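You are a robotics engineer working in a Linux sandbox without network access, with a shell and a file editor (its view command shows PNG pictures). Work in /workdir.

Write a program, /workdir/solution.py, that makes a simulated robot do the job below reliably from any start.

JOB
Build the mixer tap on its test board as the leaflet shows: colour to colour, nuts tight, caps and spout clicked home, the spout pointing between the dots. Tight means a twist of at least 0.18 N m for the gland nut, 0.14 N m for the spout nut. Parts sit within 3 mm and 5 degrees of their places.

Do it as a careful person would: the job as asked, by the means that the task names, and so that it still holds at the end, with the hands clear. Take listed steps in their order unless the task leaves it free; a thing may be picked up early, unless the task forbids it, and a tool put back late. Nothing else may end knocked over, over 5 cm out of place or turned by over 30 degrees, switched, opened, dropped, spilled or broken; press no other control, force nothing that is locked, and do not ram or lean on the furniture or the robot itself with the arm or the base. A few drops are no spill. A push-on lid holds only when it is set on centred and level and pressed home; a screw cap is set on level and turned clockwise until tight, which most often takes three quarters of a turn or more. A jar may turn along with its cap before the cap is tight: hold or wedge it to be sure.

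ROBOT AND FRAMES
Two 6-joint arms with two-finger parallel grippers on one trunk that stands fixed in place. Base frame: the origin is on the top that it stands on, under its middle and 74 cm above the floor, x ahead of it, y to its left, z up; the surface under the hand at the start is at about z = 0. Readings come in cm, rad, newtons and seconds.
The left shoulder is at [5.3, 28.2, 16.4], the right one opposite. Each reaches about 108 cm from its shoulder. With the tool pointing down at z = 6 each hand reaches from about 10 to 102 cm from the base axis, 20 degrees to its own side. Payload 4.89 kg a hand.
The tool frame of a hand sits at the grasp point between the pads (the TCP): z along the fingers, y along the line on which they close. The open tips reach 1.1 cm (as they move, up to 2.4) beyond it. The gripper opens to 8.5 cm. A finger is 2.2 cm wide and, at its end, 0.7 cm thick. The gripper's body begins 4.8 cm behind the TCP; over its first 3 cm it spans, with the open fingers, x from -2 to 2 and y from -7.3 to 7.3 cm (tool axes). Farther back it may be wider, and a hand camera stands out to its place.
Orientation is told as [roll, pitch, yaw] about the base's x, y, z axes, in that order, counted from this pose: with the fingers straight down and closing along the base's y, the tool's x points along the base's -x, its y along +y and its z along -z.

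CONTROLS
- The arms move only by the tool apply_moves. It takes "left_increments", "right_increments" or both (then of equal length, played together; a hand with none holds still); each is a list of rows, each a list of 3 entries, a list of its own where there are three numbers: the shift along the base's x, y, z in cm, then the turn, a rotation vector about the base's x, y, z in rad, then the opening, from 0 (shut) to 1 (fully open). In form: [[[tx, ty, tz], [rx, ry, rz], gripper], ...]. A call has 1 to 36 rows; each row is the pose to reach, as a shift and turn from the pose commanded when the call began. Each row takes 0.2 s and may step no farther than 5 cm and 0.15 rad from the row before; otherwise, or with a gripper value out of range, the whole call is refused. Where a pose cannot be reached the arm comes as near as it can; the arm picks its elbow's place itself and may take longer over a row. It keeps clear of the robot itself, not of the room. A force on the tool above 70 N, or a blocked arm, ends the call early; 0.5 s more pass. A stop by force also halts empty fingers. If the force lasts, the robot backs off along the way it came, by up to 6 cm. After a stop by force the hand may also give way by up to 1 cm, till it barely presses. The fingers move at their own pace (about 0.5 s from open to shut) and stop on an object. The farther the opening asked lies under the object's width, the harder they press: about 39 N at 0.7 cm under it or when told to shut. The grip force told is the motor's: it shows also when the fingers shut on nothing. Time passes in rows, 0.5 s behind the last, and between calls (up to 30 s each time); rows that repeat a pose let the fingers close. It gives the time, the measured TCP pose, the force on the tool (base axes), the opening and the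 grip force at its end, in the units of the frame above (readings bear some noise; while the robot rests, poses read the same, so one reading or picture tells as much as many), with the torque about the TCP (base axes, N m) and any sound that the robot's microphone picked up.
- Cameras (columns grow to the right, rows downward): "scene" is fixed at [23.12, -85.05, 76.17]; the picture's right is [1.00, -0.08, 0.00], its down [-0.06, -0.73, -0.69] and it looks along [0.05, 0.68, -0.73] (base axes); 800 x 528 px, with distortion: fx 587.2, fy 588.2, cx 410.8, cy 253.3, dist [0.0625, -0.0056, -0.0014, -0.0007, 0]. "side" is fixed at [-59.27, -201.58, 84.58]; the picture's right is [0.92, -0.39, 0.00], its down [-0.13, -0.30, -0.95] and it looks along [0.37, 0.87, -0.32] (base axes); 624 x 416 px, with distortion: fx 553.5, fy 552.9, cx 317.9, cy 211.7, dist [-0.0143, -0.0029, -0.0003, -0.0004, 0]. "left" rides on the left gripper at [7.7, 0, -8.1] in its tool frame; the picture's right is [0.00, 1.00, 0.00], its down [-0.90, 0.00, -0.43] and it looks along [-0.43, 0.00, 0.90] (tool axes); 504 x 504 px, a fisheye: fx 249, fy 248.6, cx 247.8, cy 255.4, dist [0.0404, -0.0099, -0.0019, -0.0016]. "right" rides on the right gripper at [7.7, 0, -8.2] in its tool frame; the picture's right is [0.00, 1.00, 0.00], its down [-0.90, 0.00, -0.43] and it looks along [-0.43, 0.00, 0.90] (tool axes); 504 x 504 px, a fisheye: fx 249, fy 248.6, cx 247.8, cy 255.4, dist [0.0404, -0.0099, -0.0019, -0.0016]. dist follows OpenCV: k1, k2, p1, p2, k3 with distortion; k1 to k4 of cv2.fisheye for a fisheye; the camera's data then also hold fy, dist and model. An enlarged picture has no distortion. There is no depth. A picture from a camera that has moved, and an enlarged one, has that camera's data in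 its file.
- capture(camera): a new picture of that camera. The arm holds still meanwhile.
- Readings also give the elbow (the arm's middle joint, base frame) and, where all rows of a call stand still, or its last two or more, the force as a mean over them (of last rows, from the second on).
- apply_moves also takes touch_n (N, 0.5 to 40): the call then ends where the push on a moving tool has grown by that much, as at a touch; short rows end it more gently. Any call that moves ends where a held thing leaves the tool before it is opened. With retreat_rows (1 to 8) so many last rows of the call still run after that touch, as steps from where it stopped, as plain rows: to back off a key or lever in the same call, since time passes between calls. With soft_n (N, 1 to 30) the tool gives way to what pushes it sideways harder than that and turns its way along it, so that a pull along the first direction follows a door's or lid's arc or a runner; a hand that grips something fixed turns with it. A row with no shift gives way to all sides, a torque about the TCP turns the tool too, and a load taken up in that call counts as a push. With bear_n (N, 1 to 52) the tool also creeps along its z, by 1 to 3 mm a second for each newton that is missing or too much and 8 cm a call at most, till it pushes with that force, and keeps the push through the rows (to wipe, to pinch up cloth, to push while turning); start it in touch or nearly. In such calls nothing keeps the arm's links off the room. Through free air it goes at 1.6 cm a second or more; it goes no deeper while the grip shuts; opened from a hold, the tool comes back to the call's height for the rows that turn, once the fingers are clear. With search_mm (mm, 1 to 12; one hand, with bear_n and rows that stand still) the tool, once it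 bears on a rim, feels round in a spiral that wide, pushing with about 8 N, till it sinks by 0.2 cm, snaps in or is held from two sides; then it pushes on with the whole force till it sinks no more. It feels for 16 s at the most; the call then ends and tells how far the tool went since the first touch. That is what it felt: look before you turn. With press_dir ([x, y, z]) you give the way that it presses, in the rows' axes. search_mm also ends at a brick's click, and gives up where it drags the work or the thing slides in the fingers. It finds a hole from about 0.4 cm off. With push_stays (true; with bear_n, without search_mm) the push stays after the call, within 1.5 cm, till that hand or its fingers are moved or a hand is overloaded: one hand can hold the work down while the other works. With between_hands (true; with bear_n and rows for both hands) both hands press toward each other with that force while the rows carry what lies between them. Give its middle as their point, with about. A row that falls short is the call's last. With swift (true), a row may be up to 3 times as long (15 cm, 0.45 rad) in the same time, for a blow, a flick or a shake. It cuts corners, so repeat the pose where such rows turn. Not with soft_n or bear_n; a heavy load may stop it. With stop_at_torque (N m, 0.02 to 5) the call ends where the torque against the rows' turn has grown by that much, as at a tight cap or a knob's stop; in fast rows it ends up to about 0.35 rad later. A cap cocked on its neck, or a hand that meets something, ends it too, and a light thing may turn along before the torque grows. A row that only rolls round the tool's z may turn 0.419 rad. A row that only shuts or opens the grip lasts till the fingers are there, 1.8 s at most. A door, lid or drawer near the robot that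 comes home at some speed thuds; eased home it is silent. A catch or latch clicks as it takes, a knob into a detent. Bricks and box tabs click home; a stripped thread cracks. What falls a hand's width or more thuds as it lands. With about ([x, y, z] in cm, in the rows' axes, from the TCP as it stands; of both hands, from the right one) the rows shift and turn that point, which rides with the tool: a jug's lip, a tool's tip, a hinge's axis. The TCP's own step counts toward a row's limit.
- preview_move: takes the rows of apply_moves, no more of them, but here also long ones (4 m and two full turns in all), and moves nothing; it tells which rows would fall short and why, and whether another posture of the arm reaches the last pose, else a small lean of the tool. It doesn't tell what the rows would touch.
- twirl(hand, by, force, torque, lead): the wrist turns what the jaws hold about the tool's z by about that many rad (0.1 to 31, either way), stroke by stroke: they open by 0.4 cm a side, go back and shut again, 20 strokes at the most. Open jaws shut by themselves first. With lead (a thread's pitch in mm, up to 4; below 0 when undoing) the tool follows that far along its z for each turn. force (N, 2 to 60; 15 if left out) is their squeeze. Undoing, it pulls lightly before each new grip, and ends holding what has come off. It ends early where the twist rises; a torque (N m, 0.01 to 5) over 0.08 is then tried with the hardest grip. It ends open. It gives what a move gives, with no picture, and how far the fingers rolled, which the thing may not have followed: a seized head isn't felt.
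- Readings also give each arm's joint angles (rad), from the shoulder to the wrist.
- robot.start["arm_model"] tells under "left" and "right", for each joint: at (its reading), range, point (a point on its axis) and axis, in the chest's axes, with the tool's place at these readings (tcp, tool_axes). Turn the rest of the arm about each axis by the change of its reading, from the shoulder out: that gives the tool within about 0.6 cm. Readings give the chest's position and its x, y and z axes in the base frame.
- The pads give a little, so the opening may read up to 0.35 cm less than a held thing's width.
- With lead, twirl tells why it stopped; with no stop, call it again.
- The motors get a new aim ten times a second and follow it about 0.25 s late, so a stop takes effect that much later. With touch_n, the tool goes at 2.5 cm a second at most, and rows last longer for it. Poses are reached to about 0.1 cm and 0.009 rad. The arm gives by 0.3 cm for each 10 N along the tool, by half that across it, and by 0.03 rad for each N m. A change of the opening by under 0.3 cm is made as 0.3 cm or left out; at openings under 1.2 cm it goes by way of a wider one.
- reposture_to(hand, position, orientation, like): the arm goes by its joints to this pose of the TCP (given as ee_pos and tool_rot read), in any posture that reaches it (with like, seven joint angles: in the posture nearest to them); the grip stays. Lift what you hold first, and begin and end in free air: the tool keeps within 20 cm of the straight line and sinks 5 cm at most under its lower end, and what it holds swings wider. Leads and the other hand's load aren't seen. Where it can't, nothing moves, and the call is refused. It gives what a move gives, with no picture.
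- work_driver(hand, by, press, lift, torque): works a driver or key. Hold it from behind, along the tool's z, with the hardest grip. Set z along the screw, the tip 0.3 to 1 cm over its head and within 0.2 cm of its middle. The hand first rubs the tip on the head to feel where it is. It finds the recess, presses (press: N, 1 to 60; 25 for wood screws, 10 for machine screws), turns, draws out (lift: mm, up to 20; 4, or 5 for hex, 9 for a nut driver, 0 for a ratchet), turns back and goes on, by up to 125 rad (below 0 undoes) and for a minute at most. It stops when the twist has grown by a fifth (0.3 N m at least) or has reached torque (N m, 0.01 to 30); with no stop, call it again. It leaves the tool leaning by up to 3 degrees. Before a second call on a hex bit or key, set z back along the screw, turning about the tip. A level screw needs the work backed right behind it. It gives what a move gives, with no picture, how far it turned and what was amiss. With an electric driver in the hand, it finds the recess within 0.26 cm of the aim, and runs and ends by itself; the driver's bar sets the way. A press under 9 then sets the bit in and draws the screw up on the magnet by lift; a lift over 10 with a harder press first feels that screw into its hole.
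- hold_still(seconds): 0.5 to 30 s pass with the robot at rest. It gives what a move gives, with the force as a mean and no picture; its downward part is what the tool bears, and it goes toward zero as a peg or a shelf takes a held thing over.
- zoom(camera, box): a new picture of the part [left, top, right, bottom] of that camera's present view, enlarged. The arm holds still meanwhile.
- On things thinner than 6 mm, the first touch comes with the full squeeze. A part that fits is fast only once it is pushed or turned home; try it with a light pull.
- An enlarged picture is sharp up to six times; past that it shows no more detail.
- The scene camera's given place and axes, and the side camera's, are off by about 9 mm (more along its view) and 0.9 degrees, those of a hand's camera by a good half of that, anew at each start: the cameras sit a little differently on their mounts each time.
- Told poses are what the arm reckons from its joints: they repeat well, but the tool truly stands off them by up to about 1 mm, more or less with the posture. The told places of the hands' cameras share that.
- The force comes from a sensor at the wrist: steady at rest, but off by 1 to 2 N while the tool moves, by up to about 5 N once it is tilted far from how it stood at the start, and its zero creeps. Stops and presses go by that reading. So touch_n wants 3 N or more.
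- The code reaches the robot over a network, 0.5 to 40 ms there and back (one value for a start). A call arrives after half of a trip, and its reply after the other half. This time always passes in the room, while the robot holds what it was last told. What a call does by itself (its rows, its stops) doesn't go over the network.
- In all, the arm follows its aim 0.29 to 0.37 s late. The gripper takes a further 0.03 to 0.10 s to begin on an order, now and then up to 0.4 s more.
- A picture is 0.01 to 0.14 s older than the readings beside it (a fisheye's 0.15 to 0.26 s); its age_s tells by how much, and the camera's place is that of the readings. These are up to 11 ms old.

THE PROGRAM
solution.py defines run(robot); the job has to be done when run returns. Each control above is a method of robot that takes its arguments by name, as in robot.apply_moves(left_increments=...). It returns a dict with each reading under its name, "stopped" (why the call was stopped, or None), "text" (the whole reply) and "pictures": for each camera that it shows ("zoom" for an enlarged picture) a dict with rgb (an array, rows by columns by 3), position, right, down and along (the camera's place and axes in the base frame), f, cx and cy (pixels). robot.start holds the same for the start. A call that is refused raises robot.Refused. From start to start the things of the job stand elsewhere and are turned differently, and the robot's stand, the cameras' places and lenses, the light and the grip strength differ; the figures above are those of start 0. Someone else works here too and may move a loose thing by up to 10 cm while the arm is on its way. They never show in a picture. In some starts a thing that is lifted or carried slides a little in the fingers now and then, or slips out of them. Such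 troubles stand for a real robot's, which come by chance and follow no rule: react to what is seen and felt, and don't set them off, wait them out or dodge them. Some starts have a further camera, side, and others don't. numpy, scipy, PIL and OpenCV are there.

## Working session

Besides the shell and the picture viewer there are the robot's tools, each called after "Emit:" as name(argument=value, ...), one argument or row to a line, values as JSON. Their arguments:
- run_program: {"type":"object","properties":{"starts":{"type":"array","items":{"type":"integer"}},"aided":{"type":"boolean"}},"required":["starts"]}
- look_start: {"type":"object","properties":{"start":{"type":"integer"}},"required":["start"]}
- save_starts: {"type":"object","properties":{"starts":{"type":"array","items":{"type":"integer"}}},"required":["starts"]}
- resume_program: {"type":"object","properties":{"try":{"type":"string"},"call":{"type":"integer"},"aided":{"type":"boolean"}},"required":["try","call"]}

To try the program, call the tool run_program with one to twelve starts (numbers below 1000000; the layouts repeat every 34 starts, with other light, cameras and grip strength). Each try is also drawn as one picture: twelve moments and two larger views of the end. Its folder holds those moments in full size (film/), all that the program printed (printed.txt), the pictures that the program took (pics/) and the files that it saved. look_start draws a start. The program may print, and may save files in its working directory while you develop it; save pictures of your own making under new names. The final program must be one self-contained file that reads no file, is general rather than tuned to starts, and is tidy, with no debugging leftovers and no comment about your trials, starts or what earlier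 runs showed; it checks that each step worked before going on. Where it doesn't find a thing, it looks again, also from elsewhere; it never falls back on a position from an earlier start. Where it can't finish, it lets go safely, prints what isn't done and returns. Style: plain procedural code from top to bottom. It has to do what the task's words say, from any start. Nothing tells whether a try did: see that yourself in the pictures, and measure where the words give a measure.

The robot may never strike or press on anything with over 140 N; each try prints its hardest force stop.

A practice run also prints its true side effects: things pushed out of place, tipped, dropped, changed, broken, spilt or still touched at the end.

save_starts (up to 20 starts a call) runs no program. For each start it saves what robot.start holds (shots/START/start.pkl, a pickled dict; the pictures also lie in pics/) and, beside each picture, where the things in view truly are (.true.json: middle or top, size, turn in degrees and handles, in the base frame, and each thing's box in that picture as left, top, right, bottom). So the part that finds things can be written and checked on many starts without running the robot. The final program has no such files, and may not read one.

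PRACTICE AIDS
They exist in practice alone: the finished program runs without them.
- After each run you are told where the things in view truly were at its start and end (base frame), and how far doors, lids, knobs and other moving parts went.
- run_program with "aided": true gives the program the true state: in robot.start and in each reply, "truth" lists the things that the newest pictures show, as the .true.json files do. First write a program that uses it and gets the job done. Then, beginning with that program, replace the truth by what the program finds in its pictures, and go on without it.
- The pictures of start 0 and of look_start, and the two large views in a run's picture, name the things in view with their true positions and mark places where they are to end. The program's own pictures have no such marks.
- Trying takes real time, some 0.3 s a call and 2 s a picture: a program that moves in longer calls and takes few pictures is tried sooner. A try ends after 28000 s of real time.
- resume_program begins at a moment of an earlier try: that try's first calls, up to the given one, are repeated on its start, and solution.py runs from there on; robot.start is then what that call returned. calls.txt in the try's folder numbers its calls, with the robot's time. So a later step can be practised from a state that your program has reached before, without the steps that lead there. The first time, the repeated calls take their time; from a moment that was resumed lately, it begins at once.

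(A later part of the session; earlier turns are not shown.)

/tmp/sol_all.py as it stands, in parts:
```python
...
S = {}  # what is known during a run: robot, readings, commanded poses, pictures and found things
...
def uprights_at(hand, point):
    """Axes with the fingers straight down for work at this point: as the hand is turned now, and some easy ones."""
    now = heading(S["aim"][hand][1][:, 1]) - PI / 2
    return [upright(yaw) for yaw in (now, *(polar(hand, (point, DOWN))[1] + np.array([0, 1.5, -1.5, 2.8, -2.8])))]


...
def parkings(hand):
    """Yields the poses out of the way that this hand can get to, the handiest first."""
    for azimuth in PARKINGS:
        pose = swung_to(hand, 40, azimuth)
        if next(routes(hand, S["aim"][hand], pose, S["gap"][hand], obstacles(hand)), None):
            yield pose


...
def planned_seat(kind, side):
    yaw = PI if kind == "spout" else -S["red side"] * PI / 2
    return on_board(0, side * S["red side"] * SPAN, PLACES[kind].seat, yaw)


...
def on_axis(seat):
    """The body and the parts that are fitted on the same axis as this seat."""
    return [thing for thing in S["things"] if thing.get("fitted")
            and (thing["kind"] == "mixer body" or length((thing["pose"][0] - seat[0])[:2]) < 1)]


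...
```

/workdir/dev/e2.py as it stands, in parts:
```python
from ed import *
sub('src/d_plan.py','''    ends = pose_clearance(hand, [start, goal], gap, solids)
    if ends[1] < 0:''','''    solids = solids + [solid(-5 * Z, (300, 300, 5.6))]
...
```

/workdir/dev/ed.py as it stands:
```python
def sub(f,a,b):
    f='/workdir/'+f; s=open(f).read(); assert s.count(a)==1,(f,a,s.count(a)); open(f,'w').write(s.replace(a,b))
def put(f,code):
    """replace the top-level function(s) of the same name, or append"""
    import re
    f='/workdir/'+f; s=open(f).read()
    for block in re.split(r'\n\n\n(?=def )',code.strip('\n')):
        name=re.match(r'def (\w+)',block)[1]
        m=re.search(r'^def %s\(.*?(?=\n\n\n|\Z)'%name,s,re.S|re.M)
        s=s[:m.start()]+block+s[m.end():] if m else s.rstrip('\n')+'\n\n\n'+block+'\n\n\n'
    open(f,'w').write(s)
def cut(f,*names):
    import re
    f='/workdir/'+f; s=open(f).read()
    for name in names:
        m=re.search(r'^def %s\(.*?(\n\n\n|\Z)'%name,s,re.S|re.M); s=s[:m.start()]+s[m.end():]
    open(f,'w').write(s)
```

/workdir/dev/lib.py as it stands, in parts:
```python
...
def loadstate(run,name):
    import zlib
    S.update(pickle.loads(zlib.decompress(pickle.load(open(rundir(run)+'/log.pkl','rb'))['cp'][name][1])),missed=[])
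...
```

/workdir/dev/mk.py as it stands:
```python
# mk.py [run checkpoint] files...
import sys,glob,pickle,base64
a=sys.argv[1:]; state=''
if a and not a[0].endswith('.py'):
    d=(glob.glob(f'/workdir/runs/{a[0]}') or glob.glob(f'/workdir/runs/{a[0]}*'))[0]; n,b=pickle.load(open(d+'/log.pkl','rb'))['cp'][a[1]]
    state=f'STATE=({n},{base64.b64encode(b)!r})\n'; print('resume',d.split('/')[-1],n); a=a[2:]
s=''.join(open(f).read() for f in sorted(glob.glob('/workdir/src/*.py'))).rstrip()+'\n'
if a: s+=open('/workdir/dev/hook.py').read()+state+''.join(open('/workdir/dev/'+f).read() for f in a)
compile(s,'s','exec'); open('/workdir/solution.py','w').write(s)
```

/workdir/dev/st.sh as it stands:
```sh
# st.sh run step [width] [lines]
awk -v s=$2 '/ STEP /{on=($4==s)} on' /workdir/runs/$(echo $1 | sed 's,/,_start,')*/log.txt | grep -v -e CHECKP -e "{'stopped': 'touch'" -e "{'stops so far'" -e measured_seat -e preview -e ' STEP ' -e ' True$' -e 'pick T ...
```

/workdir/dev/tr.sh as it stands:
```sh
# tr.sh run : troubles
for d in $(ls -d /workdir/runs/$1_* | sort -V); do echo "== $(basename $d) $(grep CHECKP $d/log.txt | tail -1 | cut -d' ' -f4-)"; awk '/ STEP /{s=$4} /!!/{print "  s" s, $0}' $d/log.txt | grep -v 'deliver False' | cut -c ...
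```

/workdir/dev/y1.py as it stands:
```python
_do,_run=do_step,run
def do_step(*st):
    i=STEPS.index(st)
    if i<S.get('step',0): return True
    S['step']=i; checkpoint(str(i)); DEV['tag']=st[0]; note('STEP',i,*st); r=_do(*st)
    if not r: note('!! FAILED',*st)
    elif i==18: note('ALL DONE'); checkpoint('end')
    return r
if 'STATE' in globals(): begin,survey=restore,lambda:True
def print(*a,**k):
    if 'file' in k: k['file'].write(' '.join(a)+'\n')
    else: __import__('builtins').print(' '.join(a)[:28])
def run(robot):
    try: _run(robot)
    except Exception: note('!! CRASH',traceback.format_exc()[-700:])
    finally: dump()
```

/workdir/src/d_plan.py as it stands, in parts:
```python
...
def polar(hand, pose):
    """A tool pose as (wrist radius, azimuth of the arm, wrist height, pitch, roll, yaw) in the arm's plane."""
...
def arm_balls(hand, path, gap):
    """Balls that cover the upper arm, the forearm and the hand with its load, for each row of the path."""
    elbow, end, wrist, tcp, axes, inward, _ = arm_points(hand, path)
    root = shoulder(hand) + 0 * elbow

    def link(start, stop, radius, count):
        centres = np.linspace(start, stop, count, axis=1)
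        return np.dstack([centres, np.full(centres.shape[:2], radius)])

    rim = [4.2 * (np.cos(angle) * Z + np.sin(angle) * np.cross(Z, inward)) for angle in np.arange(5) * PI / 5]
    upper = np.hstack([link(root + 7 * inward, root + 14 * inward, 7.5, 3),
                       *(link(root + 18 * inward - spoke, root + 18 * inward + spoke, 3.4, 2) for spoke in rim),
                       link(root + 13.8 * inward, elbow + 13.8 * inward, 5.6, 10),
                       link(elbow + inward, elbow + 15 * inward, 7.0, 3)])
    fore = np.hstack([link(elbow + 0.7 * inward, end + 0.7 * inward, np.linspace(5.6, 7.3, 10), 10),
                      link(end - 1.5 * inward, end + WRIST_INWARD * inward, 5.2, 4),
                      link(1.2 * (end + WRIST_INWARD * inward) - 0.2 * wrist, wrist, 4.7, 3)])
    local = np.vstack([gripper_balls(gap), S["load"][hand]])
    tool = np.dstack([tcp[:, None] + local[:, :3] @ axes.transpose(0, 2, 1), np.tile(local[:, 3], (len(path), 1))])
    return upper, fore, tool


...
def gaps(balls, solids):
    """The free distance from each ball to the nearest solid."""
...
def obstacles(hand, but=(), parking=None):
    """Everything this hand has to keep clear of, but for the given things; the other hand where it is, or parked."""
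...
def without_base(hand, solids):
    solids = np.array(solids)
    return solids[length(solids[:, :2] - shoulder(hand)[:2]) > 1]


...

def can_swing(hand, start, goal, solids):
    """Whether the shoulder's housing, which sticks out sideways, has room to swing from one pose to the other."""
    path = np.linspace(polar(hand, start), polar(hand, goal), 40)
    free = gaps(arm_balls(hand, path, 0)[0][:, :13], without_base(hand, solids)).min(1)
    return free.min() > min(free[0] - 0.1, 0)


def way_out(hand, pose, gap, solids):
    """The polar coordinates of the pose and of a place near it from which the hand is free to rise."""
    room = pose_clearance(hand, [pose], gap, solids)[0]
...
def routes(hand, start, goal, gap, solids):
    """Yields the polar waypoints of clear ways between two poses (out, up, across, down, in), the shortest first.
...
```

```bash
cd /workdir && cat > /tmp/e.py <<'EOF'
import sys; sys.path.insert(0,'/workdir/dev')
from ed import *
f='src/d_plan.py'
sub(f,"root + 14 * inward, 7.5, 3)","root + 14 * inward, 7.2, 3)")
sub(f,"inward + spoke, 3.4, 2)","inward + spoke, 3.1, 2)")
put(f,'''
def can_swing(hand, start, goal, solids):
    """Whether the shoulder's housing, which sticks out sideways, has room to swing from one pose to the other.
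    It wants more room on the way from the front than on the way back, so that it can always return."""
    path = np.linspace(polar(hand, start), polar(hand, goal), 100)
    free = gaps(arm_balls(hand, path, 0)[0][:, :13], without_base(hand, solids)).min(1)
    wanted = np.where(np.gradient(abs(path[:, 1])) > 0, 0.4, 0.25)
    return (free > np.minimum(free[0] - 0.1, wanted)).all()
''')
EOF
python /tmp/e.py; cd dev; cat > t26.py <<'EOF'
from t24 import *
loadstate('054_start64','n291')
seat=planned_seat('wall rose',-1); h='left'; p=next(parkings('right')); sol=obstacles(h,on_axis(seat),p)
for a in uprights_at(h,seat[0])[1:3]:
    t0=time.time(); R=list(routes(h,S['aim'][h],(seat[0]+8*Z,a),2,sol)); print(len(R),np.array(R[:1]),time.time()-t0)
EOF
python t26.py; cd ..; python dev/mk.py 054_start53 18 y1.py;  grep -e 'out_of_reach' -e carry_over runs/054_start{53,41,58}/log.txt | cut -c1-200 | head
```

```text
52 [[[40.003  0.799 45.81   0.     0.     0.002]
  [40.003  0.799 45.81   0.     0.     0.002]
  [40.003  0.799 56.     0.     0.     0.002]
  [64.711 -1.176 56.     0.     0.    -0.054]
  [67.982 -1.176 30.6    0.     0.    -0.054]
  [67.982 -1.176 18.6    0.     0.    -0.054]
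  [70.284 -1.23  17.6    0.     0.     0.   ]]] 1.750037670135498
52 [[[40.003  0.799 45.81   0.     0.     0.002]
  [40.003  0.799 45.81   0.     0.     0.002]
  [40.003  0.799 56.     0.     0.     0.002]
  [64.711 -1.176 56.     0.     0.     1.446]
  [67.982 -1.176 30.6    0.     0.     1.446]
  [67.982 -1.176 18.6    0.     0.     1.446]
  [70.284 -1.23  17.6    0.     0.     1.5  ]]] 1.8045756816864014
resume 054_start53 1076
runs/054_start53/log.txt:[307 p85] out_of_reach ()
runs/054_start53/log.txt:[321 p86] carry_over None left mixer body ([37.16 38.45 5.45] d<3.4 40.1 -0.0>) ([36.87 35.50 5.45] d<-30.0 40.1 0.0>)
runs/054_start41/log.txt:[298 p82] out_of_reach (cleve(37.7,7.1 y-51 0.80))
runs/054_start41/log.txt:[315 p83] carry_over None left cross lever ([37.44 6.88 1.91] d<38.5 -0.0 0.0>) ([13.85 10.26 1.86] d<-60.0 -0.0 0.0>)
runs/054_start41/log.txt:[332 p87] out_of_reach ()
runs/054_start58/log.txt:[288 p82] out_of_reach ()
runs/054_start58/log.txt:[850 p176] carry_over None right cross lever ([20.60 9.24 1.89] d<-49.5 2.1 -0.1>) ([9.99 17.98 1.86] d<60.0 -0.0 0.0>)
runs/054_start58/log.txt:[882 p181] carry_over None right cross lever ([10.59 19.01 2.24] d<-118.8 -29.2 -0.9>) ([14.56 -13.04 1.94] d<60.0 60.0 -0.0>)
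runs/054_start58/log.txt:[949 p194] carry_over None left cross lever ([18.60 -0.45 2.40] d<84.7 -35.6 -3.6>) ([16.67 -15.16 1.95] d<-60.0 60.0 -0.0>)
runs/054_start58/log.txt:[982 p199] carry_over None left cross lever ([19.20 1.86 2.16] d<-92.9 -30.0 0.0>) ([16.53 -14.92 2.03] d<-60.0 60.0 -0.0>)
```

```bash
cd /workdir && python dev/mk.py y1.py
```

```text
(no output)
```

Emit:
run_program(
  starts=[64,53,34,35,36,37,38,39,40,42,43,44],
)

```text
start 64: the program ran to its end; ended at 2170 s after 1110 calls; force stops 0; side effects: none; picture: runs/055_start64/film.png
truly, at the start (base frame, cm): mixer body middle [2.8, 22.4, 3.1], turned -114.0 degrees; wall rose middle [34.0, -23.2, 0.8], turned 130.0 degrees; union seal middle [25.8, -50.4, 0.4], turned 106.0 degrees; red cartridge middle [17.7, -60.9, 3.5], turned -28.0 degrees; valve cover middle [27.2, -11.2, 1.0], turned -9.0 degrees; cross lever middle [25.3, -33.8, 0.9], turned 69.0 degrees; wall rose middle [-9.2, -54.9, 0.8], turned -66.0 degrees; union seal middle [26.8, -70.0, 0.4], turned 137.0 degrees; blue cartridge middle [35.6, -16.0, 3.5], turned -16.0 degrees; valve cover middle [32.1, 10.7, 1.0], turned 177.0 degrees; cross lever middle [36.0, -62.5, 0.9], turned -116.0 degrees; spout bush middle [10.0, -59.2, 1.6], turned -173.0 degrees; spout ring middle [3.6, -26.2, 0.4], turned -14.0 degrees; gland nut middle [12.1, 1.1, 0.7], turned -119.0 degrees; red index cap middle [20.3, -1.4, 0.6], turned -85.0 degrees; gland nut middle [20.5, 6.6, 0.7], turned -107.0 degrees
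truly, at the end (base frame, cm): mixer body middle [16.5, -20.1, 6.7], turned -90.0 degrees; wall rose middle [16.5, -12.5, 2.6], turned -134.0 degrees; union seal middle [16.5, -27.6, 5.4], turned 165.0 degrees; red cartridge middle [16.4, -12.6, 10.5], turned -23.0 degrees; valve cover middle [27.2, -11.2, 1.0], turned -9.0 degrees; cross lever middle [25.3, -33.8, 0.9], turned 69.0 degrees; wall rose middle [16.5, -27.5, 2.6], turned -41.0 degrees; blue cartridge middle [34.0, 21.6, 3.5], turned 79.0 degrees; valve cover middle [32.1, 10.7, 1.0], turned 177.0 degrees; cross lever middle [11.9, 14.0, 0.9], turned 60.0 degrees; spout bush middle [33.4, -3.6, 1.2], turned -59.0 degrees; spout ring middle [3.6, -26.2, 0.4], turned -14.0 degrees; gland nut middle [12.1, 1.1, 0.7], turned -119.0 degrees; red index cap middle [20.3, -1.4, 0.6], turned -85.0 degrees; gland nut middle [20.5, 6.6, 0.7], turned -107.0 degrees; blue index cap middle [28.9, -4.9, 0.6], turned -126.0 degrees
Not fitted: cartridge, gland

start 53: the program ran to its end; ended at 2403 s after 1286 calls; force stops 0; side effects: none; picture: runs/055_start53/film.png
truly, at the start (base frame, cm): mixer body middle [36.1, 38.4, 3.1], turned -177.0 degrees; wall rose middle [19.3, -21.9, 0.8], turned -161.0 degrees; union seal middle [15.7, -34.9, 0.4], turned -10.0 degrees; red cartridge middle [36.1, -44.4, 3.5], turned -175.0 degrees; valve cover middle [5.5, 21.9, 1.0], turned -116.0 degrees; cross lever middle [-3.8, -10.3, 0.9], turned -162.0 degrees; wall rose middle [6.8, -28.8, 0.8], turned 112.0 degrees; union seal middle [27.8, -32.7, 0.4], turned 133.0 degrees; blue cartridge middle [34.2, -15.6, 3.5], turned -5.0 degrees; valve cover middle [24.4, 21.9, 1.0], turned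 -73.0 degrees; cross lever middle [10.9, -6.7, 0.9], turned -39.0 degrees; spout bush middle [39.5, -18.7, 1.6], turned 9.0 degrees; spout ring middle [34.1, -29.2, 0.4], turned -175.0 degrees; gland nut middle [15.3, 23.7, 0.7], turned -62.0 degrees; red index cap middle [35.8, 15.2, 0.6], turned -62.0 degrees; gland nut middle [25.8, 29.5, 0.7], turned -120.0 degrees
truly, at the end (base frame, cm): mixer body middle [21.5, 0.0, 6.7], turned -90.0 degrees; wall rose middle [21.5, 7.5, 2.6], turned -147.0 degrees; union seal middle [21.5, -7.5, 5.4], turned 79.0 degrees; red cartridge middle [21.6, 7.5, 10.5], turned -160.0 degrees; valve cover middle [21.5, -7.5, 10.5], turned -156.0 degrees; cross lever middle [21.7, 7.5, 12.4], turned -88.0 degrees; wall rose middle [21.6, -7.5, 2.6], turned 126.0 degrees; union seal middle [21.5, 7.5, 5.4], turned -153.0 degrees; blue cartridge middle [21.5, -7.5, 10.5], turned -22.0 degrees; valve cover middle [21.6, 7.5, 10.5], turned -57.0 degrees; cross lever middle [21.5, -7.5, 12.4], turned -90.0 degrees; spout bush middle [21.5, 0.0, 9.0], turned 8.0 degrees; spout ring middle [21.5, 0.0, 10.2], turned 172.0 degrees; gland nut middle [21.4, -7.5, 9.9], turned -77.0 degrees; red index cap middle [21.6, 7.5, 14.0], turned -47.0 degrees; gland nut middle [21.5, 7.5, 9.9], turned -160.0 degrees
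The tap is built.

start 34: the program ran to its end; ended at 2042 s after 1062 calls; force stops 0; side effects: none; picture: runs/055_start34/film.png
truly, at the start (base frame, cm): mixer body middle [12.0, 17.5, 3.1], turned -33.0 degrees; wall rose middle [17.7, -0.1, 0.8], turned -94.0 degrees; union seal middle [14.7, -34.6, 0.4], turned 26.0 degrees; red cartridge middle [36.6, -35.4, 3.5], turned -131.0 degrees; valve cover middle [53.7, 35.3, 1.0], turned 21.0 degrees; cross lever middle [44.2, -16.9, 0.9], turned -37.0 degrees; wall rose middle [19.1, -14.8, 0.8], turned -113.0 degrees; union seal middle [27.1, -19.1, 0.4], turned 171.0 degrees; blue cartridge middle [20.5, -36.6, 3.5], turned 2.0 degrees; valve cover middle [49.2, 7.5, 1.0], turned -40.0 degrees; cross lever middle [49.5, -30.8, 0.9], turned 83.0 degrees; spout bush middle [40.4, -0.1, 1.6], turned -106.0 degrees; spout ring middle [36.9, -51.5, 0.4], turned 130.0 degrees; gland nut middle [34.9, 14.5, 0.7], turned -84.0 degrees; red index cap middle [47.6, 26.2, 0.6], turned 12.0 degrees; gland nut middle [39.7, 32.3, 0.7], turned 68.0 degrees
truly, at the end (base frame, cm): mixer body middle [31.5, -0.1, 6.7], turned -90.0 degrees; wall rose middle [31.5, -7.6, 2.6], turned -109.0 degrees; red cartridge middle [31.5, 7.4, 10.5], turned -71.0 degrees; valve cover middle [31.6, -7.5, 10.5], turned 6.0 degrees; cross lever middle [31.5, 7.4, 12.4], turned 90.0 degrees; wall rose middle [31.5, 7.5, 2.6], turned -98.0 degrees; union seal middle [31.5, 7.5, 5.4], turned 171.0 degrees; blue cartridge middle [31.6, -7.6, 10.5], turned 47.0 degrees; valve cover middle [31.5, 7.4, 10.5], turned -25.0 degrees; cross lever middle [31.6, -7.6, 12.4], turned -91.0 degrees; spout bush middle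 [31.6, 0.0, 9.0], turned -76.0 degrees; spout ring middle [31.6, -0.1, 10.2], turned -150.0 degrees; gland nut middle [31.5, -7.6, 9.9], turned -161.0 degrees; red index cap middle [31.5, 7.4, 14.0], turned 11.0 degrees; gland nut middle [31.5, 7.4, 9.9], turned 6.0 degrees; blue index cap middle [31.6, -7.6, 14.0], turned -104.0 degrees
The tap is built.

start 35: the program ran to its end; ended at 1751 s after 921 calls; force stops 0; side effects: none; picture: runs/055_start35/film.png
truly, at the start (base frame, cm): mixer body middle [21.2, 56.5, 3.1], turned -21.0 degrees; wall rose middle [37.9, -13.1, 0.8], turned 4.0 degrees; union seal middle [43.7, -3.3, 0.4], turned 26.0 degrees; red cartridge middle [17.8, 7.4, 3.5], turned 107.0 degrees; valve cover middle [38.6, 74.9, 1.0], turned 125.0 degrees; cross lever middle [29.7, -17.0, 0.9], turned 118.0 degrees; wall rose middle [7.7, 13.9, 0.8], turned 124.0 degrees; union seal middle [51.2, -15.0, 0.4], turned -129.0 degrees; blue cartridge middle [17.2, 13.8, 3.5], turned 90.0 degrees; valve cover middle [44.3, 56.6, 1.0], turned -59.0 degrees; cross lever middle [41.6, 13.7, 0.9], turned -11.0 degrees; spout bush middle [32.0, -2.2, 1.6], turned -58.0 degrees; spout ring middle [5.5, -16.5, 0.4], turned 167.0 degrees; gland nut middle [17.3, 35.8, 0.7], turned -96.0 degrees; red index cap middle [37.6, 47.6, 0.6], turned -37.0 degrees; gland nut middle [28.7, 44.5, 0.7], turned -105.0 degrees
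truly, at the end (base frame, cm): mixer body middle [26.5, 20.0, 6.7], turned -90.0 degrees; wall rose middle [26.5, 27.5, 2.6], turned 49.0 degrees; union seal middle [26.5, 12.5, 5.4], turned 57.0 degrees; red cartridge middle [26.5, 27.5, 10.5], turned 150.0 degrees; valve cover middle [26.5, 12.5, 10.5], turned 51.0 degrees; cross lever middle [26.5, 27.5, 12.4], turned 90.0 degrees; wall rose middle [26.5, 12.5, 2.6], turned 139.0 degrees; blue cartridge middle [26.5, 12.5, 10.5], turned 105.0 degrees; valve cover middle [26.5, 27.5, 10.5], turned -73.0 degrees; cross lever middle [26.5, 12.5, 12.4], turned -90.0 degrees; spout bush middle [26.5, 20.0, 9.0], turned -44.0 degrees; spout ring middle [26.6, 20.0, 10.2], turned 161.0 degrees; gland nut middle [26.5, 12.5, 9.9], turned 128.0 degrees; red index cap middle [26.5, 27.5, 14.0], turned -67.0 degrees; gland nut middle [26.5, 27.5, 9.9], turned -117.0 degrees; blue index cap middle [26.5, 12.5, 14.0], turned -121.0 degrees
The tap is built.

start 36: the program ran to its end; ended at 1956 s after 1010 calls; force stops 0; side effects: none; picture: runs/055_start36/film.png
truly, at the start (base frame, cm): mixer body middle [16.3, 6.8, 3.1], turned -89.0 degrees; wall rose middle [45.3, -28.6, 0.8], turned -85.0 degrees; union seal middle [35.4, -14.8, 0.4], turned 106.0 degrees; red cartridge middle [18.4, -38.3, 3.5], turned 32.0 degrees; valve cover middle [49.6, 26.9, 1.0], turned -67.0 degrees; cross lever middle [40.3, -9.1, 0.9], turned -9.0 degrees; wall rose middle [5.6, -22.7, 0.8], turned -131.0 degrees; union seal middle [20.4, -47.1, 0.4], turned -148.0 degrees; blue cartridge middle [38.8, 11.7, 3.5], turned 171.0 degrees; valve cover middle [31.7, 54.0, 1.0], turned 160.0 degrees; cross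 lever middle [20.9, -18.8, 0.9], turned 65.0 degrees; spout bush middle [38.6, -32.1, 1.6], turned -75.0 degrees; spout ring middle [30.4, -29.6, 0.4], turned -158.0 degrees; gland nut middle [25.9, 18.4, 0.7], turned -76.0 degrees; red index cap middle [28.8, 30.5, 0.6], turned -116.0 degrees; gland nut middle [18.4, 24.1, 0.7], turned -96.0 degrees
truly, at the end (base frame, cm): mixer body middle [26.5, 0.0, 6.7], turned -91.0 degrees; wall rose middle [26.5, 7.5, 2.6], turned -25.0 degrees; union seal middle [26.5, 7.5, 5.4], turned 97.0 degrees; red cartridge middle [26.6, 7.5, 10.5], turned 107.0 degrees; valve cover middle [26.6, 7.5, 10.5], turned -97.0 degrees; cross lever middle [26.4, -7.5, 12.4], turned 90.0 degrees; wall rose middle [26.5, -7.5, 2.6], turned -101.0 degrees; union seal middle [26.5, -7.5, 5.4], turned -74.0 degrees; blue cartridge middle [26.4, -7.5, 10.5], turned 140.0 degrees; valve cover middle [26.4, -7.5, 10.5], turned 55.0 degrees; cross lever middle [26.6, 7.5, 12.4], turned -90.0 degrees; spout bush middle [26.6, 0.0, 9.0], turned -16.0 degrees; spout ring middle [26.5, 0.0, 10.2], turned -98.0 degrees; gland nut middle [26.6, 7.5, 9.9], turned -43.0 degrees; red index cap middle [26.6, 7.5, 14.0], turned -131.0 degrees; gland nut middle [26.4, -7.5, 9.9], turned -138.0 degrees
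The tap is built.

start 37: the program ran to its end; ended at 1738 s after 936 calls; force stops 0; side effects: none; picture: runs/055_start37/film.png
truly, at the start (base frame, cm): mixer body middle [21.1, 44.2, 3.1], turned 139.0 degrees; wall rose middle [27.1, -19.2, 0.8], turned 116.0 degrees; union seal middle [22.1, 0.1, 0.4], turned 141.0 degrees; red cartridge middle [39.4, -9.0, 3.5], turned -36.0 degrees; valve cover middle [48.6, 52.8, 1.0], turned -7.0 degrees; cross lever middle [47.5, 2.5, 0.9], turned -67.0 degrees; wall rose middle [14.2, 3.5, 0.8], turned -86.0 degrees; union seal middle [45.7, -17.6, 0.4], turned 118.0 degrees; blue cartridge middle [13.0, -13.7, 3.5], turned -30.0 degrees; valve cover middle [22.7, 27.4, 1.0], turned -47.0 degrees; cross lever middle [10.4, -26.4, 0.9], turned -115.0 degrees; spout bush middle [38.0, -24.1, 1.6], turned 72.0 degrees; spout ring middle [47.5, -29.1, 0.4], turned 42.0 degrees; gland nut middle [42.0, 24.2, 0.7], turned -72.0 degrees; red index cap middle [30.6, 34.1, 0.6], turned 2.0 degrees; gland nut middle [35.5, 40.6, 0.7], turned -91.0 degrees
truly, at the end (base frame, cm): mixer body middle [31.5, 14.9, 6.7], turned -90.0 degrees; wall rose middle [31.5, 22.5, 2.6], turned 147.0 degrees; red cartridge middle [31.5, 22.4, 10.5], turned -10.0 degrees; valve cover middle [31.6, 7.5, 10.5], turned -97.0 degrees; cross lever middle [31.6, 22.4, 12.4], turned -90.0 degrees; wall rose middle [31.5, 7.5, 2.6], turned -116.0 degrees; union seal middle [31.5, 22.5, 5.4], turned 162.0 degrees; blue cartridge middle [31.6, 7.4, 10.5], turned -29.0 degrees; valve cover middle [31.5, 22.5, 10.5], turned 27.0 degrees; cross lever middle [31.6, 7.4, 12.4], turned -90.0 degrees; spout bush middle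 [31.6, 15.0, 9.0], turned 117.0 degrees; spout ring middle [31.5, 15.0, 10.2], turned 84.0 degrees; gland nut middle [31.5, 7.4, 9.9], turned -100.0 degrees; red index cap middle [31.5, 22.4, 14.0], turned -30.0 degrees; gland nut middle [31.5, 22.4, 9.9], turned -98.0 degrees; blue index cap middle [31.5, 7.4, 14.1], turned -8.0 degrees
The tap is built.

start 38: the program ran to its end; ended at 2069 s after 1109 calls; force stops 0; side effects: none; picture: runs/055_start38/film.png
truly, at the start (base frame, cm): mixer body middle [17.5, 27.5, 3.1], turned 55.0 degrees; wall rose middle [12.2, 2.7, 0.8], turned -2.0 degrees; union seal middle [33.0, -22.2, 0.4], turned 82.0 degrees; red cartridge middle [24.1, 10.6, 3.5], turned 176.0 degrees; valve cover middle [33.9, 51.4, 1.0], turned 169.0 degrees; cross lever middle [40.3, 12.2, 0.9], turned -91.0 degrees; wall rose middle [43.4, -10.0, 0.8], turned 155.0 degrees; union seal middle [33.1, -14.2, 0.4], turned 4.0 degrees; blue cartridge middle [38.3, -18.0, 3.5], turned 104.0 degrees; valve cover middle [61.2, 36.4, 1.0], turned 100.0 degrees; cross lever middle [20.8, -10.0, 0.9], turned -43.0 degrees; spout bush middle [58.7, -23.2, 1.6], turned 145.0 degrees; spout ring middle [17.2, -32.0, 0.4], turned 154.0 degrees; gland nut middle [43.9, 27.0, 0.7], turned -55.0 degrees; red index cap middle [36.1, 44.2, 0.6], turned -60.0 degrees; gland nut middle [34.0, 37.6, 0.7], turned -120.0 degrees
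truly, at the end (base frame, cm): mixer body middle [31.5, 15.0, 6.7], turned -90.0 degrees; wall rose middle [31.5, 7.6, 2.6], turned -123.0 degrees; union seal middle [31.5, 22.6, 5.4], turned 130.0 degrees; red cartridge middle [31.6, 22.5, 10.5], turned -155.0 degrees; valve cover middle [31.6, 22.5, 10.5], turned 94.0 degrees; cross lever middle [31.4, 7.5, 12.4], turned -90.0 degrees; wall rose middle [31.5, 22.5, 2.6], turned -175.0 degrees; union seal middle [31.6, 7.5, 5.4], turned 14.0 degrees; blue cartridge middle [31.4, 7.5, 10.5], turned 133.0 degrees; valve cover middle [31.5, 7.5, 10.5], turned 100.0 degrees; cross lever middle [31.6, 22.5, 12.4], turned -90.0 degrees; spout bush middle [31.5, 15.0, 9.0], turned 175.0 degrees; spout ring middle [31.5, 15.0, 10.2], turned 148.0 degrees; gland nut middle [31.6, 22.5, 9.9], turned -65.0 degrees; red index cap middle [31.6, 22.5, 14.0], turned -105.0 degrees; gland nut middle [31.4, 7.5, 9.9], turned -26.0 degrees
The tap is built.

start 39: the program ran to its end; ended at 1755 s after 944 calls; force stops 0; side effects: none; picture: runs/055_start39/film.png
truly, at the start (base frame, cm): mixer body middle [19.8, 27.7, 3.1], turned 14.0 degrees; wall rose middle [43.3, -22.1, 0.8], turned -35.0 degrees; union seal middle [51.9, -22.2, 0.4], turned 34.0 degrees; red cartridge middle [12.2, 2.1, 3.5], turned 152.0 degrees; valve cover middle [49.4, 30.5, 1.0], turned 138.0 degrees; cross lever middle [14.8, -9.1, 0.9], turned 117.0 degrees; wall rose middle [56.9, -39.4, 0.8], turned 0.0 degrees; union seal middle [18.8, -18.6, 0.4], turned 89.0 degrees; blue cartridge middle [35.2, -31.4, 3.5], turned 136.0 degrees; valve cover middle [39.7, 1.7, 1.0], turned 70.0 degrees; cross lever middle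 [42.2, -13.1, 0.9], turned 175.0 degrees; spout bush middle [39.2, -44.7, 1.6], turned 88.0 degrees; spout ring middle [22.9, -33.6, 0.4], turned -47.0 degrees; gland nut middle [27.8, 18.3, 0.7], turned -92.0 degrees; red index cap middle [44.3, 19.9, 0.6], turned -74.0 degrees; gland nut middle [41.0, 30.2, 0.7], turned -44.0 degrees
truly, at the end (base frame, cm): mixer body middle [31.5, 0.0, 6.7], turned -90.0 degrees; wall rose middle [31.5, -7.5, 2.6], turned -35.0 degrees; union seal middle [31.6, -7.5, 5.4], turned 2.0 degrees; red cartridge middle [31.6, 7.5, 10.5], turned 150.0 degrees; valve cover middle [31.6, 7.5, 10.5], turned 138.0 degrees; cross lever middle [31.6, 7.5, 12.4], turned 90.0 degrees; wall rose middle [31.5, 7.5, 2.6], turned 61.0 degrees; union seal middle [31.6, 7.5, 5.4], turned 120.0 degrees; blue cartridge middle [31.5, -7.6, 10.5], turned 166.0 degrees; valve cover middle [31.4, -7.6, 10.5], turned -64.0 degrees; cross lever middle [31.5, -7.5, 12.4], turned 91.0 degrees; spout bush middle [31.5, 0.0, 9.0], turned 162.0 degrees; spout ring middle [31.5, 0.0, 10.2], turned -35.0 degrees; gland nut middle [31.4, -7.5, 9.9], turned 0.0 degrees; red index cap middle [31.6, 7.5, 14.0], turned -74.0 degrees; gland nut middle [31.6, 7.5, 9.9], turned -41.0 degrees
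The tap is built.

start 40: the program ran to its end; ended at 2919 s after 1950 calls; force stops 39, the hardest at 117 N; side effects: none; picture: runs/055_start40/film.png
truly, at the start (base frame, cm): mixer body middle [20.9, 26.5, 3.1], turned 70.0 degrees; wall rose middle [36.3, -21.6, 0.8], turned -161.0 degrees; union seal middle [45.7, -29.2, 0.4], turned 38.0 degrees; red cartridge middle [34.8, -38.4, 3.5], turned 156.0 degrees; valve cover middle [33.2, 47.6, 1.0], turned 160.0 degrees; wall rose middle [24.2, -23.5, 0.8], turned -129.0 degrees; union seal middle [44.1, -10.2, 0.4], turned -35.0 degrees; blue cartridge middle [22.2, -33.9, 3.5], turned -75.0 degrees; valve cover middle [38.9, 5.7, 1.0], turned -77.0 degrees; cross lever middle [46.7, -20.4, 0.9], turned -106.0 degrees; spout bush middle [23.7, -4.5, 1.6], turned 0.0 degrees; spout ring middle [32.2, -32.6, 0.4], turned 23.0 degrees; gland nut middle [38.1, 27.0, 0.7], turned -118.0 degrees; red index cap middle [46.9, 36.5, 0.6], turned 136.0 degrees; gland nut middle [31.4, 38.4, 0.7], turned -121.0 degrees; blue index cap middle [38.6, 16.4, 0.6], turned 111.0 degrees
truly, at the end (base frame, cm): mixer body middle [31.5, 10.0, 6.7], turned -90.0 degrees; wall rose middle [31.6, 17.5, 2.6], turned -146.0 degrees; union seal middle [31.5, 2.5, 5.4], turned 26.0 degrees; red cartridge middle [31.6, 17.5, 10.5], turned -133.0 degrees; valve cover middle [31.6, 17.5, 10.5], turned 61.0 degrees; cross lever middle [31.5, 2.4, 12.4], turned 90.0 degrees; wall rose middle [31.5, 2.5, 2.6], turned -157.0 degrees; union seal middle [31.6, 17.5, 5.4], turned -4.0 degrees; blue cartridge middle [31.5, 2.4, 10.5], turned 96.0 degrees; valve cover middle [31.5, 2.4, 10.5], turned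 59.0 degrees; cross lever middle [31.7, 17.5, 12.4], turned -89.0 degrees; spout bush middle [31.6, 9.9, 9.0], turned 0.0 degrees; spout ring middle [31.6, 10.0, 10.2], turned 84.0 degrees; gland nut middle [31.5, 2.5, 9.9], turned 164.0 degrees; red index cap middle [31.6, 17.5, 14.1], turned 106.0 degrees; gland nut middle [31.6, 17.5, 9.9], turned -152.0 degrees
The tap is built.

start 42: the program ran to its end; ended at 1790 s after 928 calls; force stops 0; side effects: none; picture: runs/055_start42/film.png
truly, at the start (base frame, cm): mixer body middle [20.6, 22.5, 3.1], turned 123.0 degrees; wall rose middle [22.4, -11.8, 0.8], turned -53.0 degrees; union seal middle [28.2, -25.5, 0.4], turned -21.0 degrees; red cartridge middle [40.9, -33.6, 3.5], turned -11.0 degrees; valve cover middle [14.3, -0.9, 1.0], turned 127.0 degrees; cross lever middle [30.8, -53.8, 0.9], turned -107.0 degrees; wall rose middle [17.9, -34.1, 0.8], turned 134.0 degrees; union seal middle [45.3, -25.3, 0.4], turned 110.0 degrees; blue cartridge middle [37.7, -13.4, 3.5], turned -48.0 degrees; valve cover middle [48.7, 27.5, 1.0], turned 125.0 degrees; cross lever middle [29.3, -43.8, 0.9], turned 86.0 degrees; spout bush middle [13.8, -25.9, 1.6], turned -112.0 degrees; spout ring middle [51.3, -19.1, 0.4], turned 137.0 degrees; gland nut middle [39.5, 8.1, 0.7], turned -85.0 degrees; red index cap middle [48.3, 10.7, 0.6], turned 51.0 degrees; gland nut middle [37.2, 26.0, 0.7], turned -81.0 degrees
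truly, at the end (base frame, cm): mixer body middle [31.5, -5.0, 6.7], turned -90.0 degrees; wall rose middle [31.5, 2.5, 2.6], turned -8.0 degrees; union seal middle [31.6, 2.5, 5.4], turned 8.0 degrees; red cartridge middle [31.5, 2.6, 10.5], turned 48.0 degrees; valve cover middle [31.5, -12.4, 10.5], turned 36.0 degrees; cross lever middle [31.5, 2.6, 12.4], turned 90.0 degrees; wall rose middle [31.6, -12.5, 2.6], turned -152.0 degrees; union seal middle [31.5, -12.6, 5.4], turned 124.0 degrees; blue cartridge middle [31.5, -12.4, 10.5], turned -19.0 degrees; valve cover middle [31.4, 2.5, 10.5], turned 124.0 degrees; cross lever middle [31.5, -12.4, 12.4], turned 90.0 degrees; spout ring middle [31.4, -5.0, 10.2], turned 152.0 degrees; gland nut middle [31.5, -12.5, 9.9], turned -51.0 degrees; red index cap middle [31.5, 2.6, 14.0], turned 36.0 degrees; gland nut middle [31.4, 2.5, 9.9], turned -108.0 degrees; blue index cap middle [31.5, -12.4, 14.0], turned 151.0 degrees
The tap is built.

start 43: the program ran to its end; ended at 1899 s after 986 calls; force stops 0; side effects: none; picture: runs/055_start43/film.png
truly, at the start (base frame, cm): mixer body middle [16.6, 18.8, 3.1], turned 96.0 degrees; wall rose middle [10.9, -57.8, 0.8], turned 19.0 degrees; union seal middle [20.2, -22.0, 0.4], turned -135.0 degrees; red cartridge middle [33.7, -35.5, 3.5], turned -129.0 degrees; valve cover middle [29.6, 35.5, 1.0], turned -145.0 degrees; cross lever middle [40.1, -18.8, 0.9], turned -45.0 degrees; wall rose middle [37.5, -49.5, 0.8], turned -156.0 degrees; union seal middle [24.2, -31.5, 0.4], turned 136.0 degrees; blue cartridge middle [46.4, -37.2, 3.5], turned -113.0 degrees; valve cover middle [17.0, -9.5, 1.0], turned 28.0 degrees;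 cross lever middle [40.5, -35.9, 0.9], turned -119.0 degrees; spout bush middle [20.7, -26.6, 1.6], turned 103.0 degrees; spout ring middle [28.1, -49.8, 0.4], turned -86.0 degrees; gland nut middle [29.7, 4.0, 0.7], turned -96.0 degrees; red index cap middle [31.7, 14.6, 0.6], turned -103.0 degrees; gland nut middle [37.9, 14.0, 0.7], turned 147.0 degrees
truly, at the end (base frame, cm): mixer body middle [31.5, -15.0, 6.7], turned -89.0 degrees; wall rose middle [31.5, -22.5, 2.6], turned 94.0 degrees; union seal middle [31.5, -7.5, 5.4], turned -132.0 degrees; red cartridge middle [31.5, -7.5, 10.5], turned -84.0 degrees; valve cover middle [31.6, -22.5, 10.5], turned -175.0 degrees; cross lever middle [31.6, -22.5, 12.4], turned -89.0 degrees; wall rose middle [31.5, -7.5, 2.6], turned -81.0 degrees; union seal middle [31.5, -22.5, 5.4], turned 171.0 degrees; blue cartridge middle [31.5, -22.5, 10.5], turned -82.0 degrees; valve cover middle [31.5, -7.5, 10.5], turned 73.0 degrees; cross lever middle [31.5, -7.5, 12.4], turned -91.0 degrees; spout bush middle [31.5, -15.0, 9.0], turned 117.0 degrees; spout ring middle [31.5, -15.0, 10.2], turned -9.0 degrees; gland nut middle [31.6, -22.5, 9.9], turned -17.0 degrees; red index cap middle [31.5, -7.5, 14.0], turned -118.0 degrees; gland nut middle [31.4, -7.5, 9.9], turned 165.0 degrees
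The tap is built.

start 44: the program ran to its end; ended at 1807 s after 755 calls; force stops 0; side effects: none; picture: runs/055_start44/film.png
truly, at the start (base frame, cm): mixer body middle [8.8, 22.3, 3.1], turned -93.0 degrees; wall rose middle [10.2, 6.6, 0.8], turned -30.0 degrees; union seal middle [31.5, -18.8, 0.4], turned -32.0 degrees; red cartridge middle [36.8, -42.5, 3.5], turned 109.0 degrees; valve cover middle [19.9, 7.2, 1.0], turned -52.0 degrees; cross lever middle [13.5, -28.9, 0.9], turned 89.0 degrees; wall rose middle [43.4, -19.9, 0.8], turned -58.0 degrees; union seal middle [30.4, -27.1, 0.4], turned -32.0 degrees; blue cartridge middle [49.7, -33.4, 3.5], turned -131.0 degrees; valve cover middle [48.2, 31.1, 1.0], turned -42.0 degrees; cross lever middle [45.8, 3.6, 0.9], turned -139.0 degrees; spout bush middle [23.7, -2.4, 1.6], turned 79.0 degrees; spout ring middle [19.5, -9.5, 0.4], turned 108.0 degrees; gland nut middle [34.5, 25.3, 0.7], turned -80.0 degrees; red index cap middle [46.0, 21.8, 0.6], turned -82.0 degrees; gland nut middle [35.5, 35.3, 0.7], turned -85.0 degrees
truly, at the end (base frame, cm): mixer body middle [22.8, 12.1, 1.9], turned -94.0 degrees; wall rose middle [31.5, -2.5, 2.6], turned -165.0 degrees; union seal middle [31.5, 12.5, 5.4], turned -2.0 degrees; red cartridge middle [36.8, -42.5, 3.5], turned 109.0 degrees; valve cover middle [18.4, 8.0, 1.0], turned -54.0 degrees; cross lever middle [13.5, -28.9, 0.9], turned 89.0 degrees; wall rose middle [31.5, 12.5, 2.6], turned 4.0 degrees; union seal middle [31.6, -2.5, 5.4], turned 12.0 degrees; blue cartridge middle [49.7, -33.4, 3.5], turned -131.0 degrees; valve cover middle [48.2, 31.1, 1.0], turned -42.0 degrees; cross lever middle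 [45.8, 3.6, 0.9], turned -139.0 degrees; spout bush middle [23.7, -2.4, 1.6], turned 79.0 degrees; spout ring middle [19.5, -9.5, 0.4], turned 108.0 degrees; gland nut middle [34.5, 25.3, 0.7], turned -80.0 degrees; red index cap middle [46.0, 21.8, 0.6], turned -82.0 degrees; gland nut middle [35.5, 35.3, 0.7], turned -85.0 degrees
Not fitted: mixer body, cart
```

```bash
cd /workdir; sh dev/tr.sh 055 150 7
```

```text
== 055_start34 end t=2024 real=2844 cpu=137
  s8 [525 p118] !! pick False 0.02
  s8 [558 p128] !! pick False 0.01
  s15 [854 p187] !! pick False 0.02
== 055_start35 end t=1737 real=2537 cpu=133
  s3 [270 p79] !! r apply [26.50 12.47 8.21] F [0.40 -0.30 1.70] g 1.61 {'stopped': 'the held thing left the tool'}
== 055_start36 end t=1938 real=2829 cpu=132
  s2 [215 p73] !! still_held False ([0.00 0.00 2.52] d<-56.3 0.0 0.0>)
  s2 [256 p84] !! l apply [35.38 -14.84 2.51] F [-0.80 -0.10 -0.20] g 2.22 {'stopped': 'the held thing left the tool'}
== 055_start37 end t=1724 real=2592 cpu=116
== 055_start38 end t=2055 real=2943 cpu=147
  s3 [270 p80] !! still_held False ([0.00 0.00 2.52] d<-11.3 0.0 0.0>)
  s8 [574 p127] !! pick False 0.01
  s8 [606 p135] !! r apply [31.07 32.85 16.97] F [1.20 -0.20 -0.40] g 2.73 {'stopped': 'the held thing left the tool'}
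  s11 [767 p163] !! r apply [43.74 0.61 5.64] F [0.50 0.10 -0.50] g 2.88 {'stopped': 'the held thing left the tool'}
== 055_start39 end t=1737 real=2550 cpu=119
  s2 [198 p71] !! pick False 0.02
== 055_start40 end t=2904 real=3879 cpu=377
  s1 [178 p70] !! l apply [39.36 61.25 9.60] F [-1.10 0.30 1.80] g 3.99 {'stopped': 'the force on the tool passed its limit at 88 N (the readings are 
  s1 [201 p77] !! l apply [50.62 56.15 7.58] F [12.80 1.00 -6.80] g 3.88 {'stopped': 'the force on the tool passed its limit at 108 N (the readings ar
  s1 [212 p80] !! l apply [45.81 59.45 8.50] F [43.50 23.30 5.80] g 4.27 {'stopped': 'the force on the tool passed its limit at 108 N (the readings ar
  s1 [217 p81] !! l apply [41.23 59.59 9.65] F [-0.50 -0.10 -0.80] g 3.99 {'stopped': 'the force on the tool passed its limit at 96 N (the readings ar
  s1 [222 p82] !! l apply [38.91 55.19 9.53] F [3.00 5.20 -3.10] g 3.95 {'stopped': 'the force on the tool passed its limit at 88 N (the readings are 
  s1 [224 p82] !! l apply [39.07 55.06 13.21] F [0.30 1.50 -1.40] g 3.99 {'stopped': 'the force on the tool passed its limit at 87 N (the readings are
  s1 [226 p82] !! l apply [39.60 53.23 20.00] F [2.50 5.10 0.10] g 3.99 {'stopped': 'the force on the tool passed its limit at 83 N (the readings are 
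== 055_start42 end t=1771 real=2579 cpu=128
== 055_start43 end t=1885 real=2723 cpu=137
  s2 [218 p73] !! still_held False ([0.00 0.00 2.52] d<-90.0 0.0 0.0>)
  s9 [582 p132] !! pick False 0.02
== 055_start44 4 t=439 real=643 cpu=51
  s3 [272 p80] !! r apply [31.51 -2.58 8.20] F [-0.30 -0.40 0.80] g 1.55 {'stopped': 'the held thing left the tool'}
  s4 [391 p88] !! set_on False
  s4 [433 p97] !! r apply [31.43 5.12 13.23] F [-0.40 0.60 0.50] g 2.67 {'stopped': 'the held thing left the tool'}
  s4 [582 p130] !! l apply [16.73 11.87 4.92] F [2.50 -1.40 0.30] g 2.31 {'stopped': 'the held thing left the tool'}
  s4 [662 p153] !! l apply [16.84 12.27 4.84] F [2.90 -1.90 0.20] g 2.51 {'stopped': 'the held thing left the tool'}
  s4 [751 p175] !! FAILED mixer body 0 None
== 055_start53 end t=2381 real=3428 cpu=294
  s9 [682 p147] !! l apply [21.34 0.18 12.97] F [1.70 0.30 3.00] g 1.01 {'stopped': 'the held thing left the tool'}
== 055_start64 6 t=1616 real=2076 cpu=407
  s0 [141 p58] !! r apply [34.01 -23.15 5.00] F [0.10 0.80 0.10] g 4.61 {'stopped': 'the held thing left the tool'}
  s2 [509 p157] !! r apply [16.48 -12.60 8.22] F [0.30 1.00 1.40] g 1.48 {'stopped': 'the held thing left the tool'}
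  s4 [623 p172] !! r apply [33.69 1.10 23.29] F [1.70 0.30 2.00] g 1.36 {'stopped': 'the held thing left the tool', 'heard': 'thud'}
  s6 [1036 p247] !! r apply [41.92 21.92 10.94] F [0.50 0.40 1.40] g 0.00 {'stopped': 'the held thing left the tool'}
  s6 [1110 p261] !! FAILED cartridge -1 blue
```

```bash
cd /workdir && grep -v 'no travel' runs/055_start40/log.txt | head -8 | cut -c1-420; sh dev/st.sh 055/40 1 130 400 | grep -v 'no travel' | head -12;  sh dev/st.sh 055/40 1 130 4000 | grep -v -e 'no travel' -e 'passed its' | tail -12; awk '/ STEP /{s=$4} /passed its/{print s,$4,$6,$7,$8}' runs/055_start40/log.txt | awk 'NR%3==0' | tr '\n' ';'; cat dev/show.py
```

```text
[70 p33] calibrate True left ([0.12 -0.08 0.88] <-0.2 0.4 -0.0>)
[74 p34] find_board None ([31.53 10.00 0.00] <0.1 0.0 0.0>) 0.80
[77 p35] find_leaflet None ([54.20 15.25 0.00] <1.9 0.0 0.0>) 0.81
[77 p35] added b.ccart(22.3,-33.9 0.73) cleve(5.2,-20.7 y101 0.73) cleve(46.9,-20.3 y-107 0.73) gnut(31.3,38.4 0.96) gnut(38.1,27.0 0.94) b.icap(38.7,16.3 0.94) r.icap(47.0,36.6 0.86) mbody(21.0,26.5 y70 0.77) sbush(23.8,-4.5 0.85) snut(48.1,3.3 0.87) useal(44.2,-10.1 0.86) vcove(39.0,5.7 0.90) vcove(33.2,47.6 0.74) wrose(36.5,-21.7 0.76)
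[131 p59] calibrate True right ([-0.00 -0.24 -0.06] <-0.0 0.4 0.3>)
[131 p59] added r.ccart(34.8,-38.4 0.73) sring(32.2,-32.5 0.90) useal(45.6,-29.1 0.82)
[131 p59] CHECKPOINT 0 t=193 real=355 cpu=41
[131 p59] STEP 0 wall rose 1 None
[178 p70] !! l apply [39.36 61.25 9.60] F [-1.10 0.30 1.80] g 3.99 {'stopped': 'the force on the tool passed its limit at 88 N (th
[187 p73] examine None [37.12 54.37 1.00] 0.00 (-5.01 0.27)
[196 p76] examine None [45.80 80.96 1.00] 0.00 (-4.13 0.28)
[201 p77] !! l apply [50.62 56.15 7.58] F [12.80 1.00 -6.80] g 3.88 {'stopped': 'the force on the tool passed its limit at 108 N (
[207 p79] examine None [48.23 50.32 1.00] 0.00 (-15.34 0.05)
[212 p80] !! l apply [45.81 59.45 8.50] F [43.50 23.30 5.80] g 4.27 {'stopped': 'the force on the tool passed its limit at 108 N (
[217 p81] !! l apply [41.23 59.59 9.65] F [-0.50 -0.10 -0.80] g 3.99 {'stopped': 'the force on the tool passed its limit at 96 N (
[220 p82] examine None [42.03 51.30 1.00] 0.00 (-10.36 0.16)
[222 p82] !! l apply [38.91 55.19 9.53] F [3.00 5.20 -3.10] g 3.95 {'stopped': 'the force on the tool passed its limit at 88 N (th
[224 p82] !! l apply [39.07 55.06 13.21] F [0.30 1.50 -1.40] g 3.99 {'stopped': 'the force on the tool passed its limit at 87 N (t
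[226 p82] !! l apply [39.60 53.23 20.00] F [2.50 5.10 0.10] g 3.99 {'stopped': 'the force on the tool passed its limit at 83 N (th
[228 p82] !! l apply [39.46 53.15 20.24] F [2.70 4.10 -0.10] g 3.99 {'stopped': 'the force on the tool passed its limit at 82 N (t
[498 p160] examine wrose(24.3,-23.6 0.92) [25.97 -19.72 1.00] 0.00 (35.24 0.92)
[498 p160] choose None
[510 p161] put_back None
[510 p161] carry_over None left wall rose ([23.49 -23.40 2.39] d<-11.3 -40.1 -0.0>) ([36.24 -17.21 2.39] d<-107.0 -40.1 0.0>)
[523 p165] examine wrose(22.0,-23.1 0.88) [22.01 -23.10 0.00] 0.00 (32.41 0.88)
[523 p165] look_round wrose(22.0,-23.1 0.88)
[525 p165] choose (wrose(22.0,-23.1 0.88) left (6.09 -0.50 0.60 0) ([0.00 0.00 0.00] <60.0 0.0 0.0>))
[535 p168] measure (([21.99 -23.09 0.04] <-1.5 0.0 0.0>) 0.81)
[539 p169] hold_seen (([0.78 0.00 2.32] d<-11.1 28.1 -5.3>) 0.89) nominal ([0.79 0.00 2.34] d<-11.1 28.2 -5.3>) g 5.60 42.00
[544 p170] hold_seen (([0.76 0.00 2.27] d<-11.1 27.9 -5.2>) 0.69) nominal ([0.79 0.00 2.34] d<-11.1 28.2 -5.3>) g 5.60 41.50
[544 p170] still_held True ([0.79 0.00 2.34] d<-11.1 28.2 -5.3>)
[555 p172] measure (([31.58 2.47 1.81] <-29.9 0.0 0.0>) 0.57)
1 l [45.81 59.45 8.50];1 l [39.07 55.06 13.21];1 l [39.41 53.07 20.44];1 l [39.80 49.00 20.98];1 l [41.29 50.15 8.17];1 l [30.71 60.97 8.35];1 l [32.94 60.54 8.69];1 l [31.72 56.42 8.78];7 r [32.83 41.57 7.01];12 r [29.70 44.16 7.96];12 r [29.93 43.52 6.51];12 r [28.84 41.28 6.38];12 l [38.46 50.96 15.47];# show.py cols width run: ids... run: ids...   (id, a-b, suffix r = raw)
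from lib import *
ims=[]
for a in sys.argv[3:]:
    if a.endswith(':'): name=a[:-1]; D=loadrun(name.replace('/','_start')); continue
    raw=a.endswith('r'); a=a.rstrip('r'); r=[int(x) for x in a.split('-')]
    for i in range(r[0],min(r[-1]+1,len(D['pics']))):
        p=D['pics'][i]; f=p['fits'][-1:]
        ims.append(overlay(p,[] if raw else [x[:2] for x in f],f"{name} p{i} [{p['call']}] {p['tag']} "+(f'{f[0][2]:.2f}' if f else '')))
mont(ims,'/workdir/pics/m.jpg',int(sys.argv[1]),int(sys.argv[2]))
```

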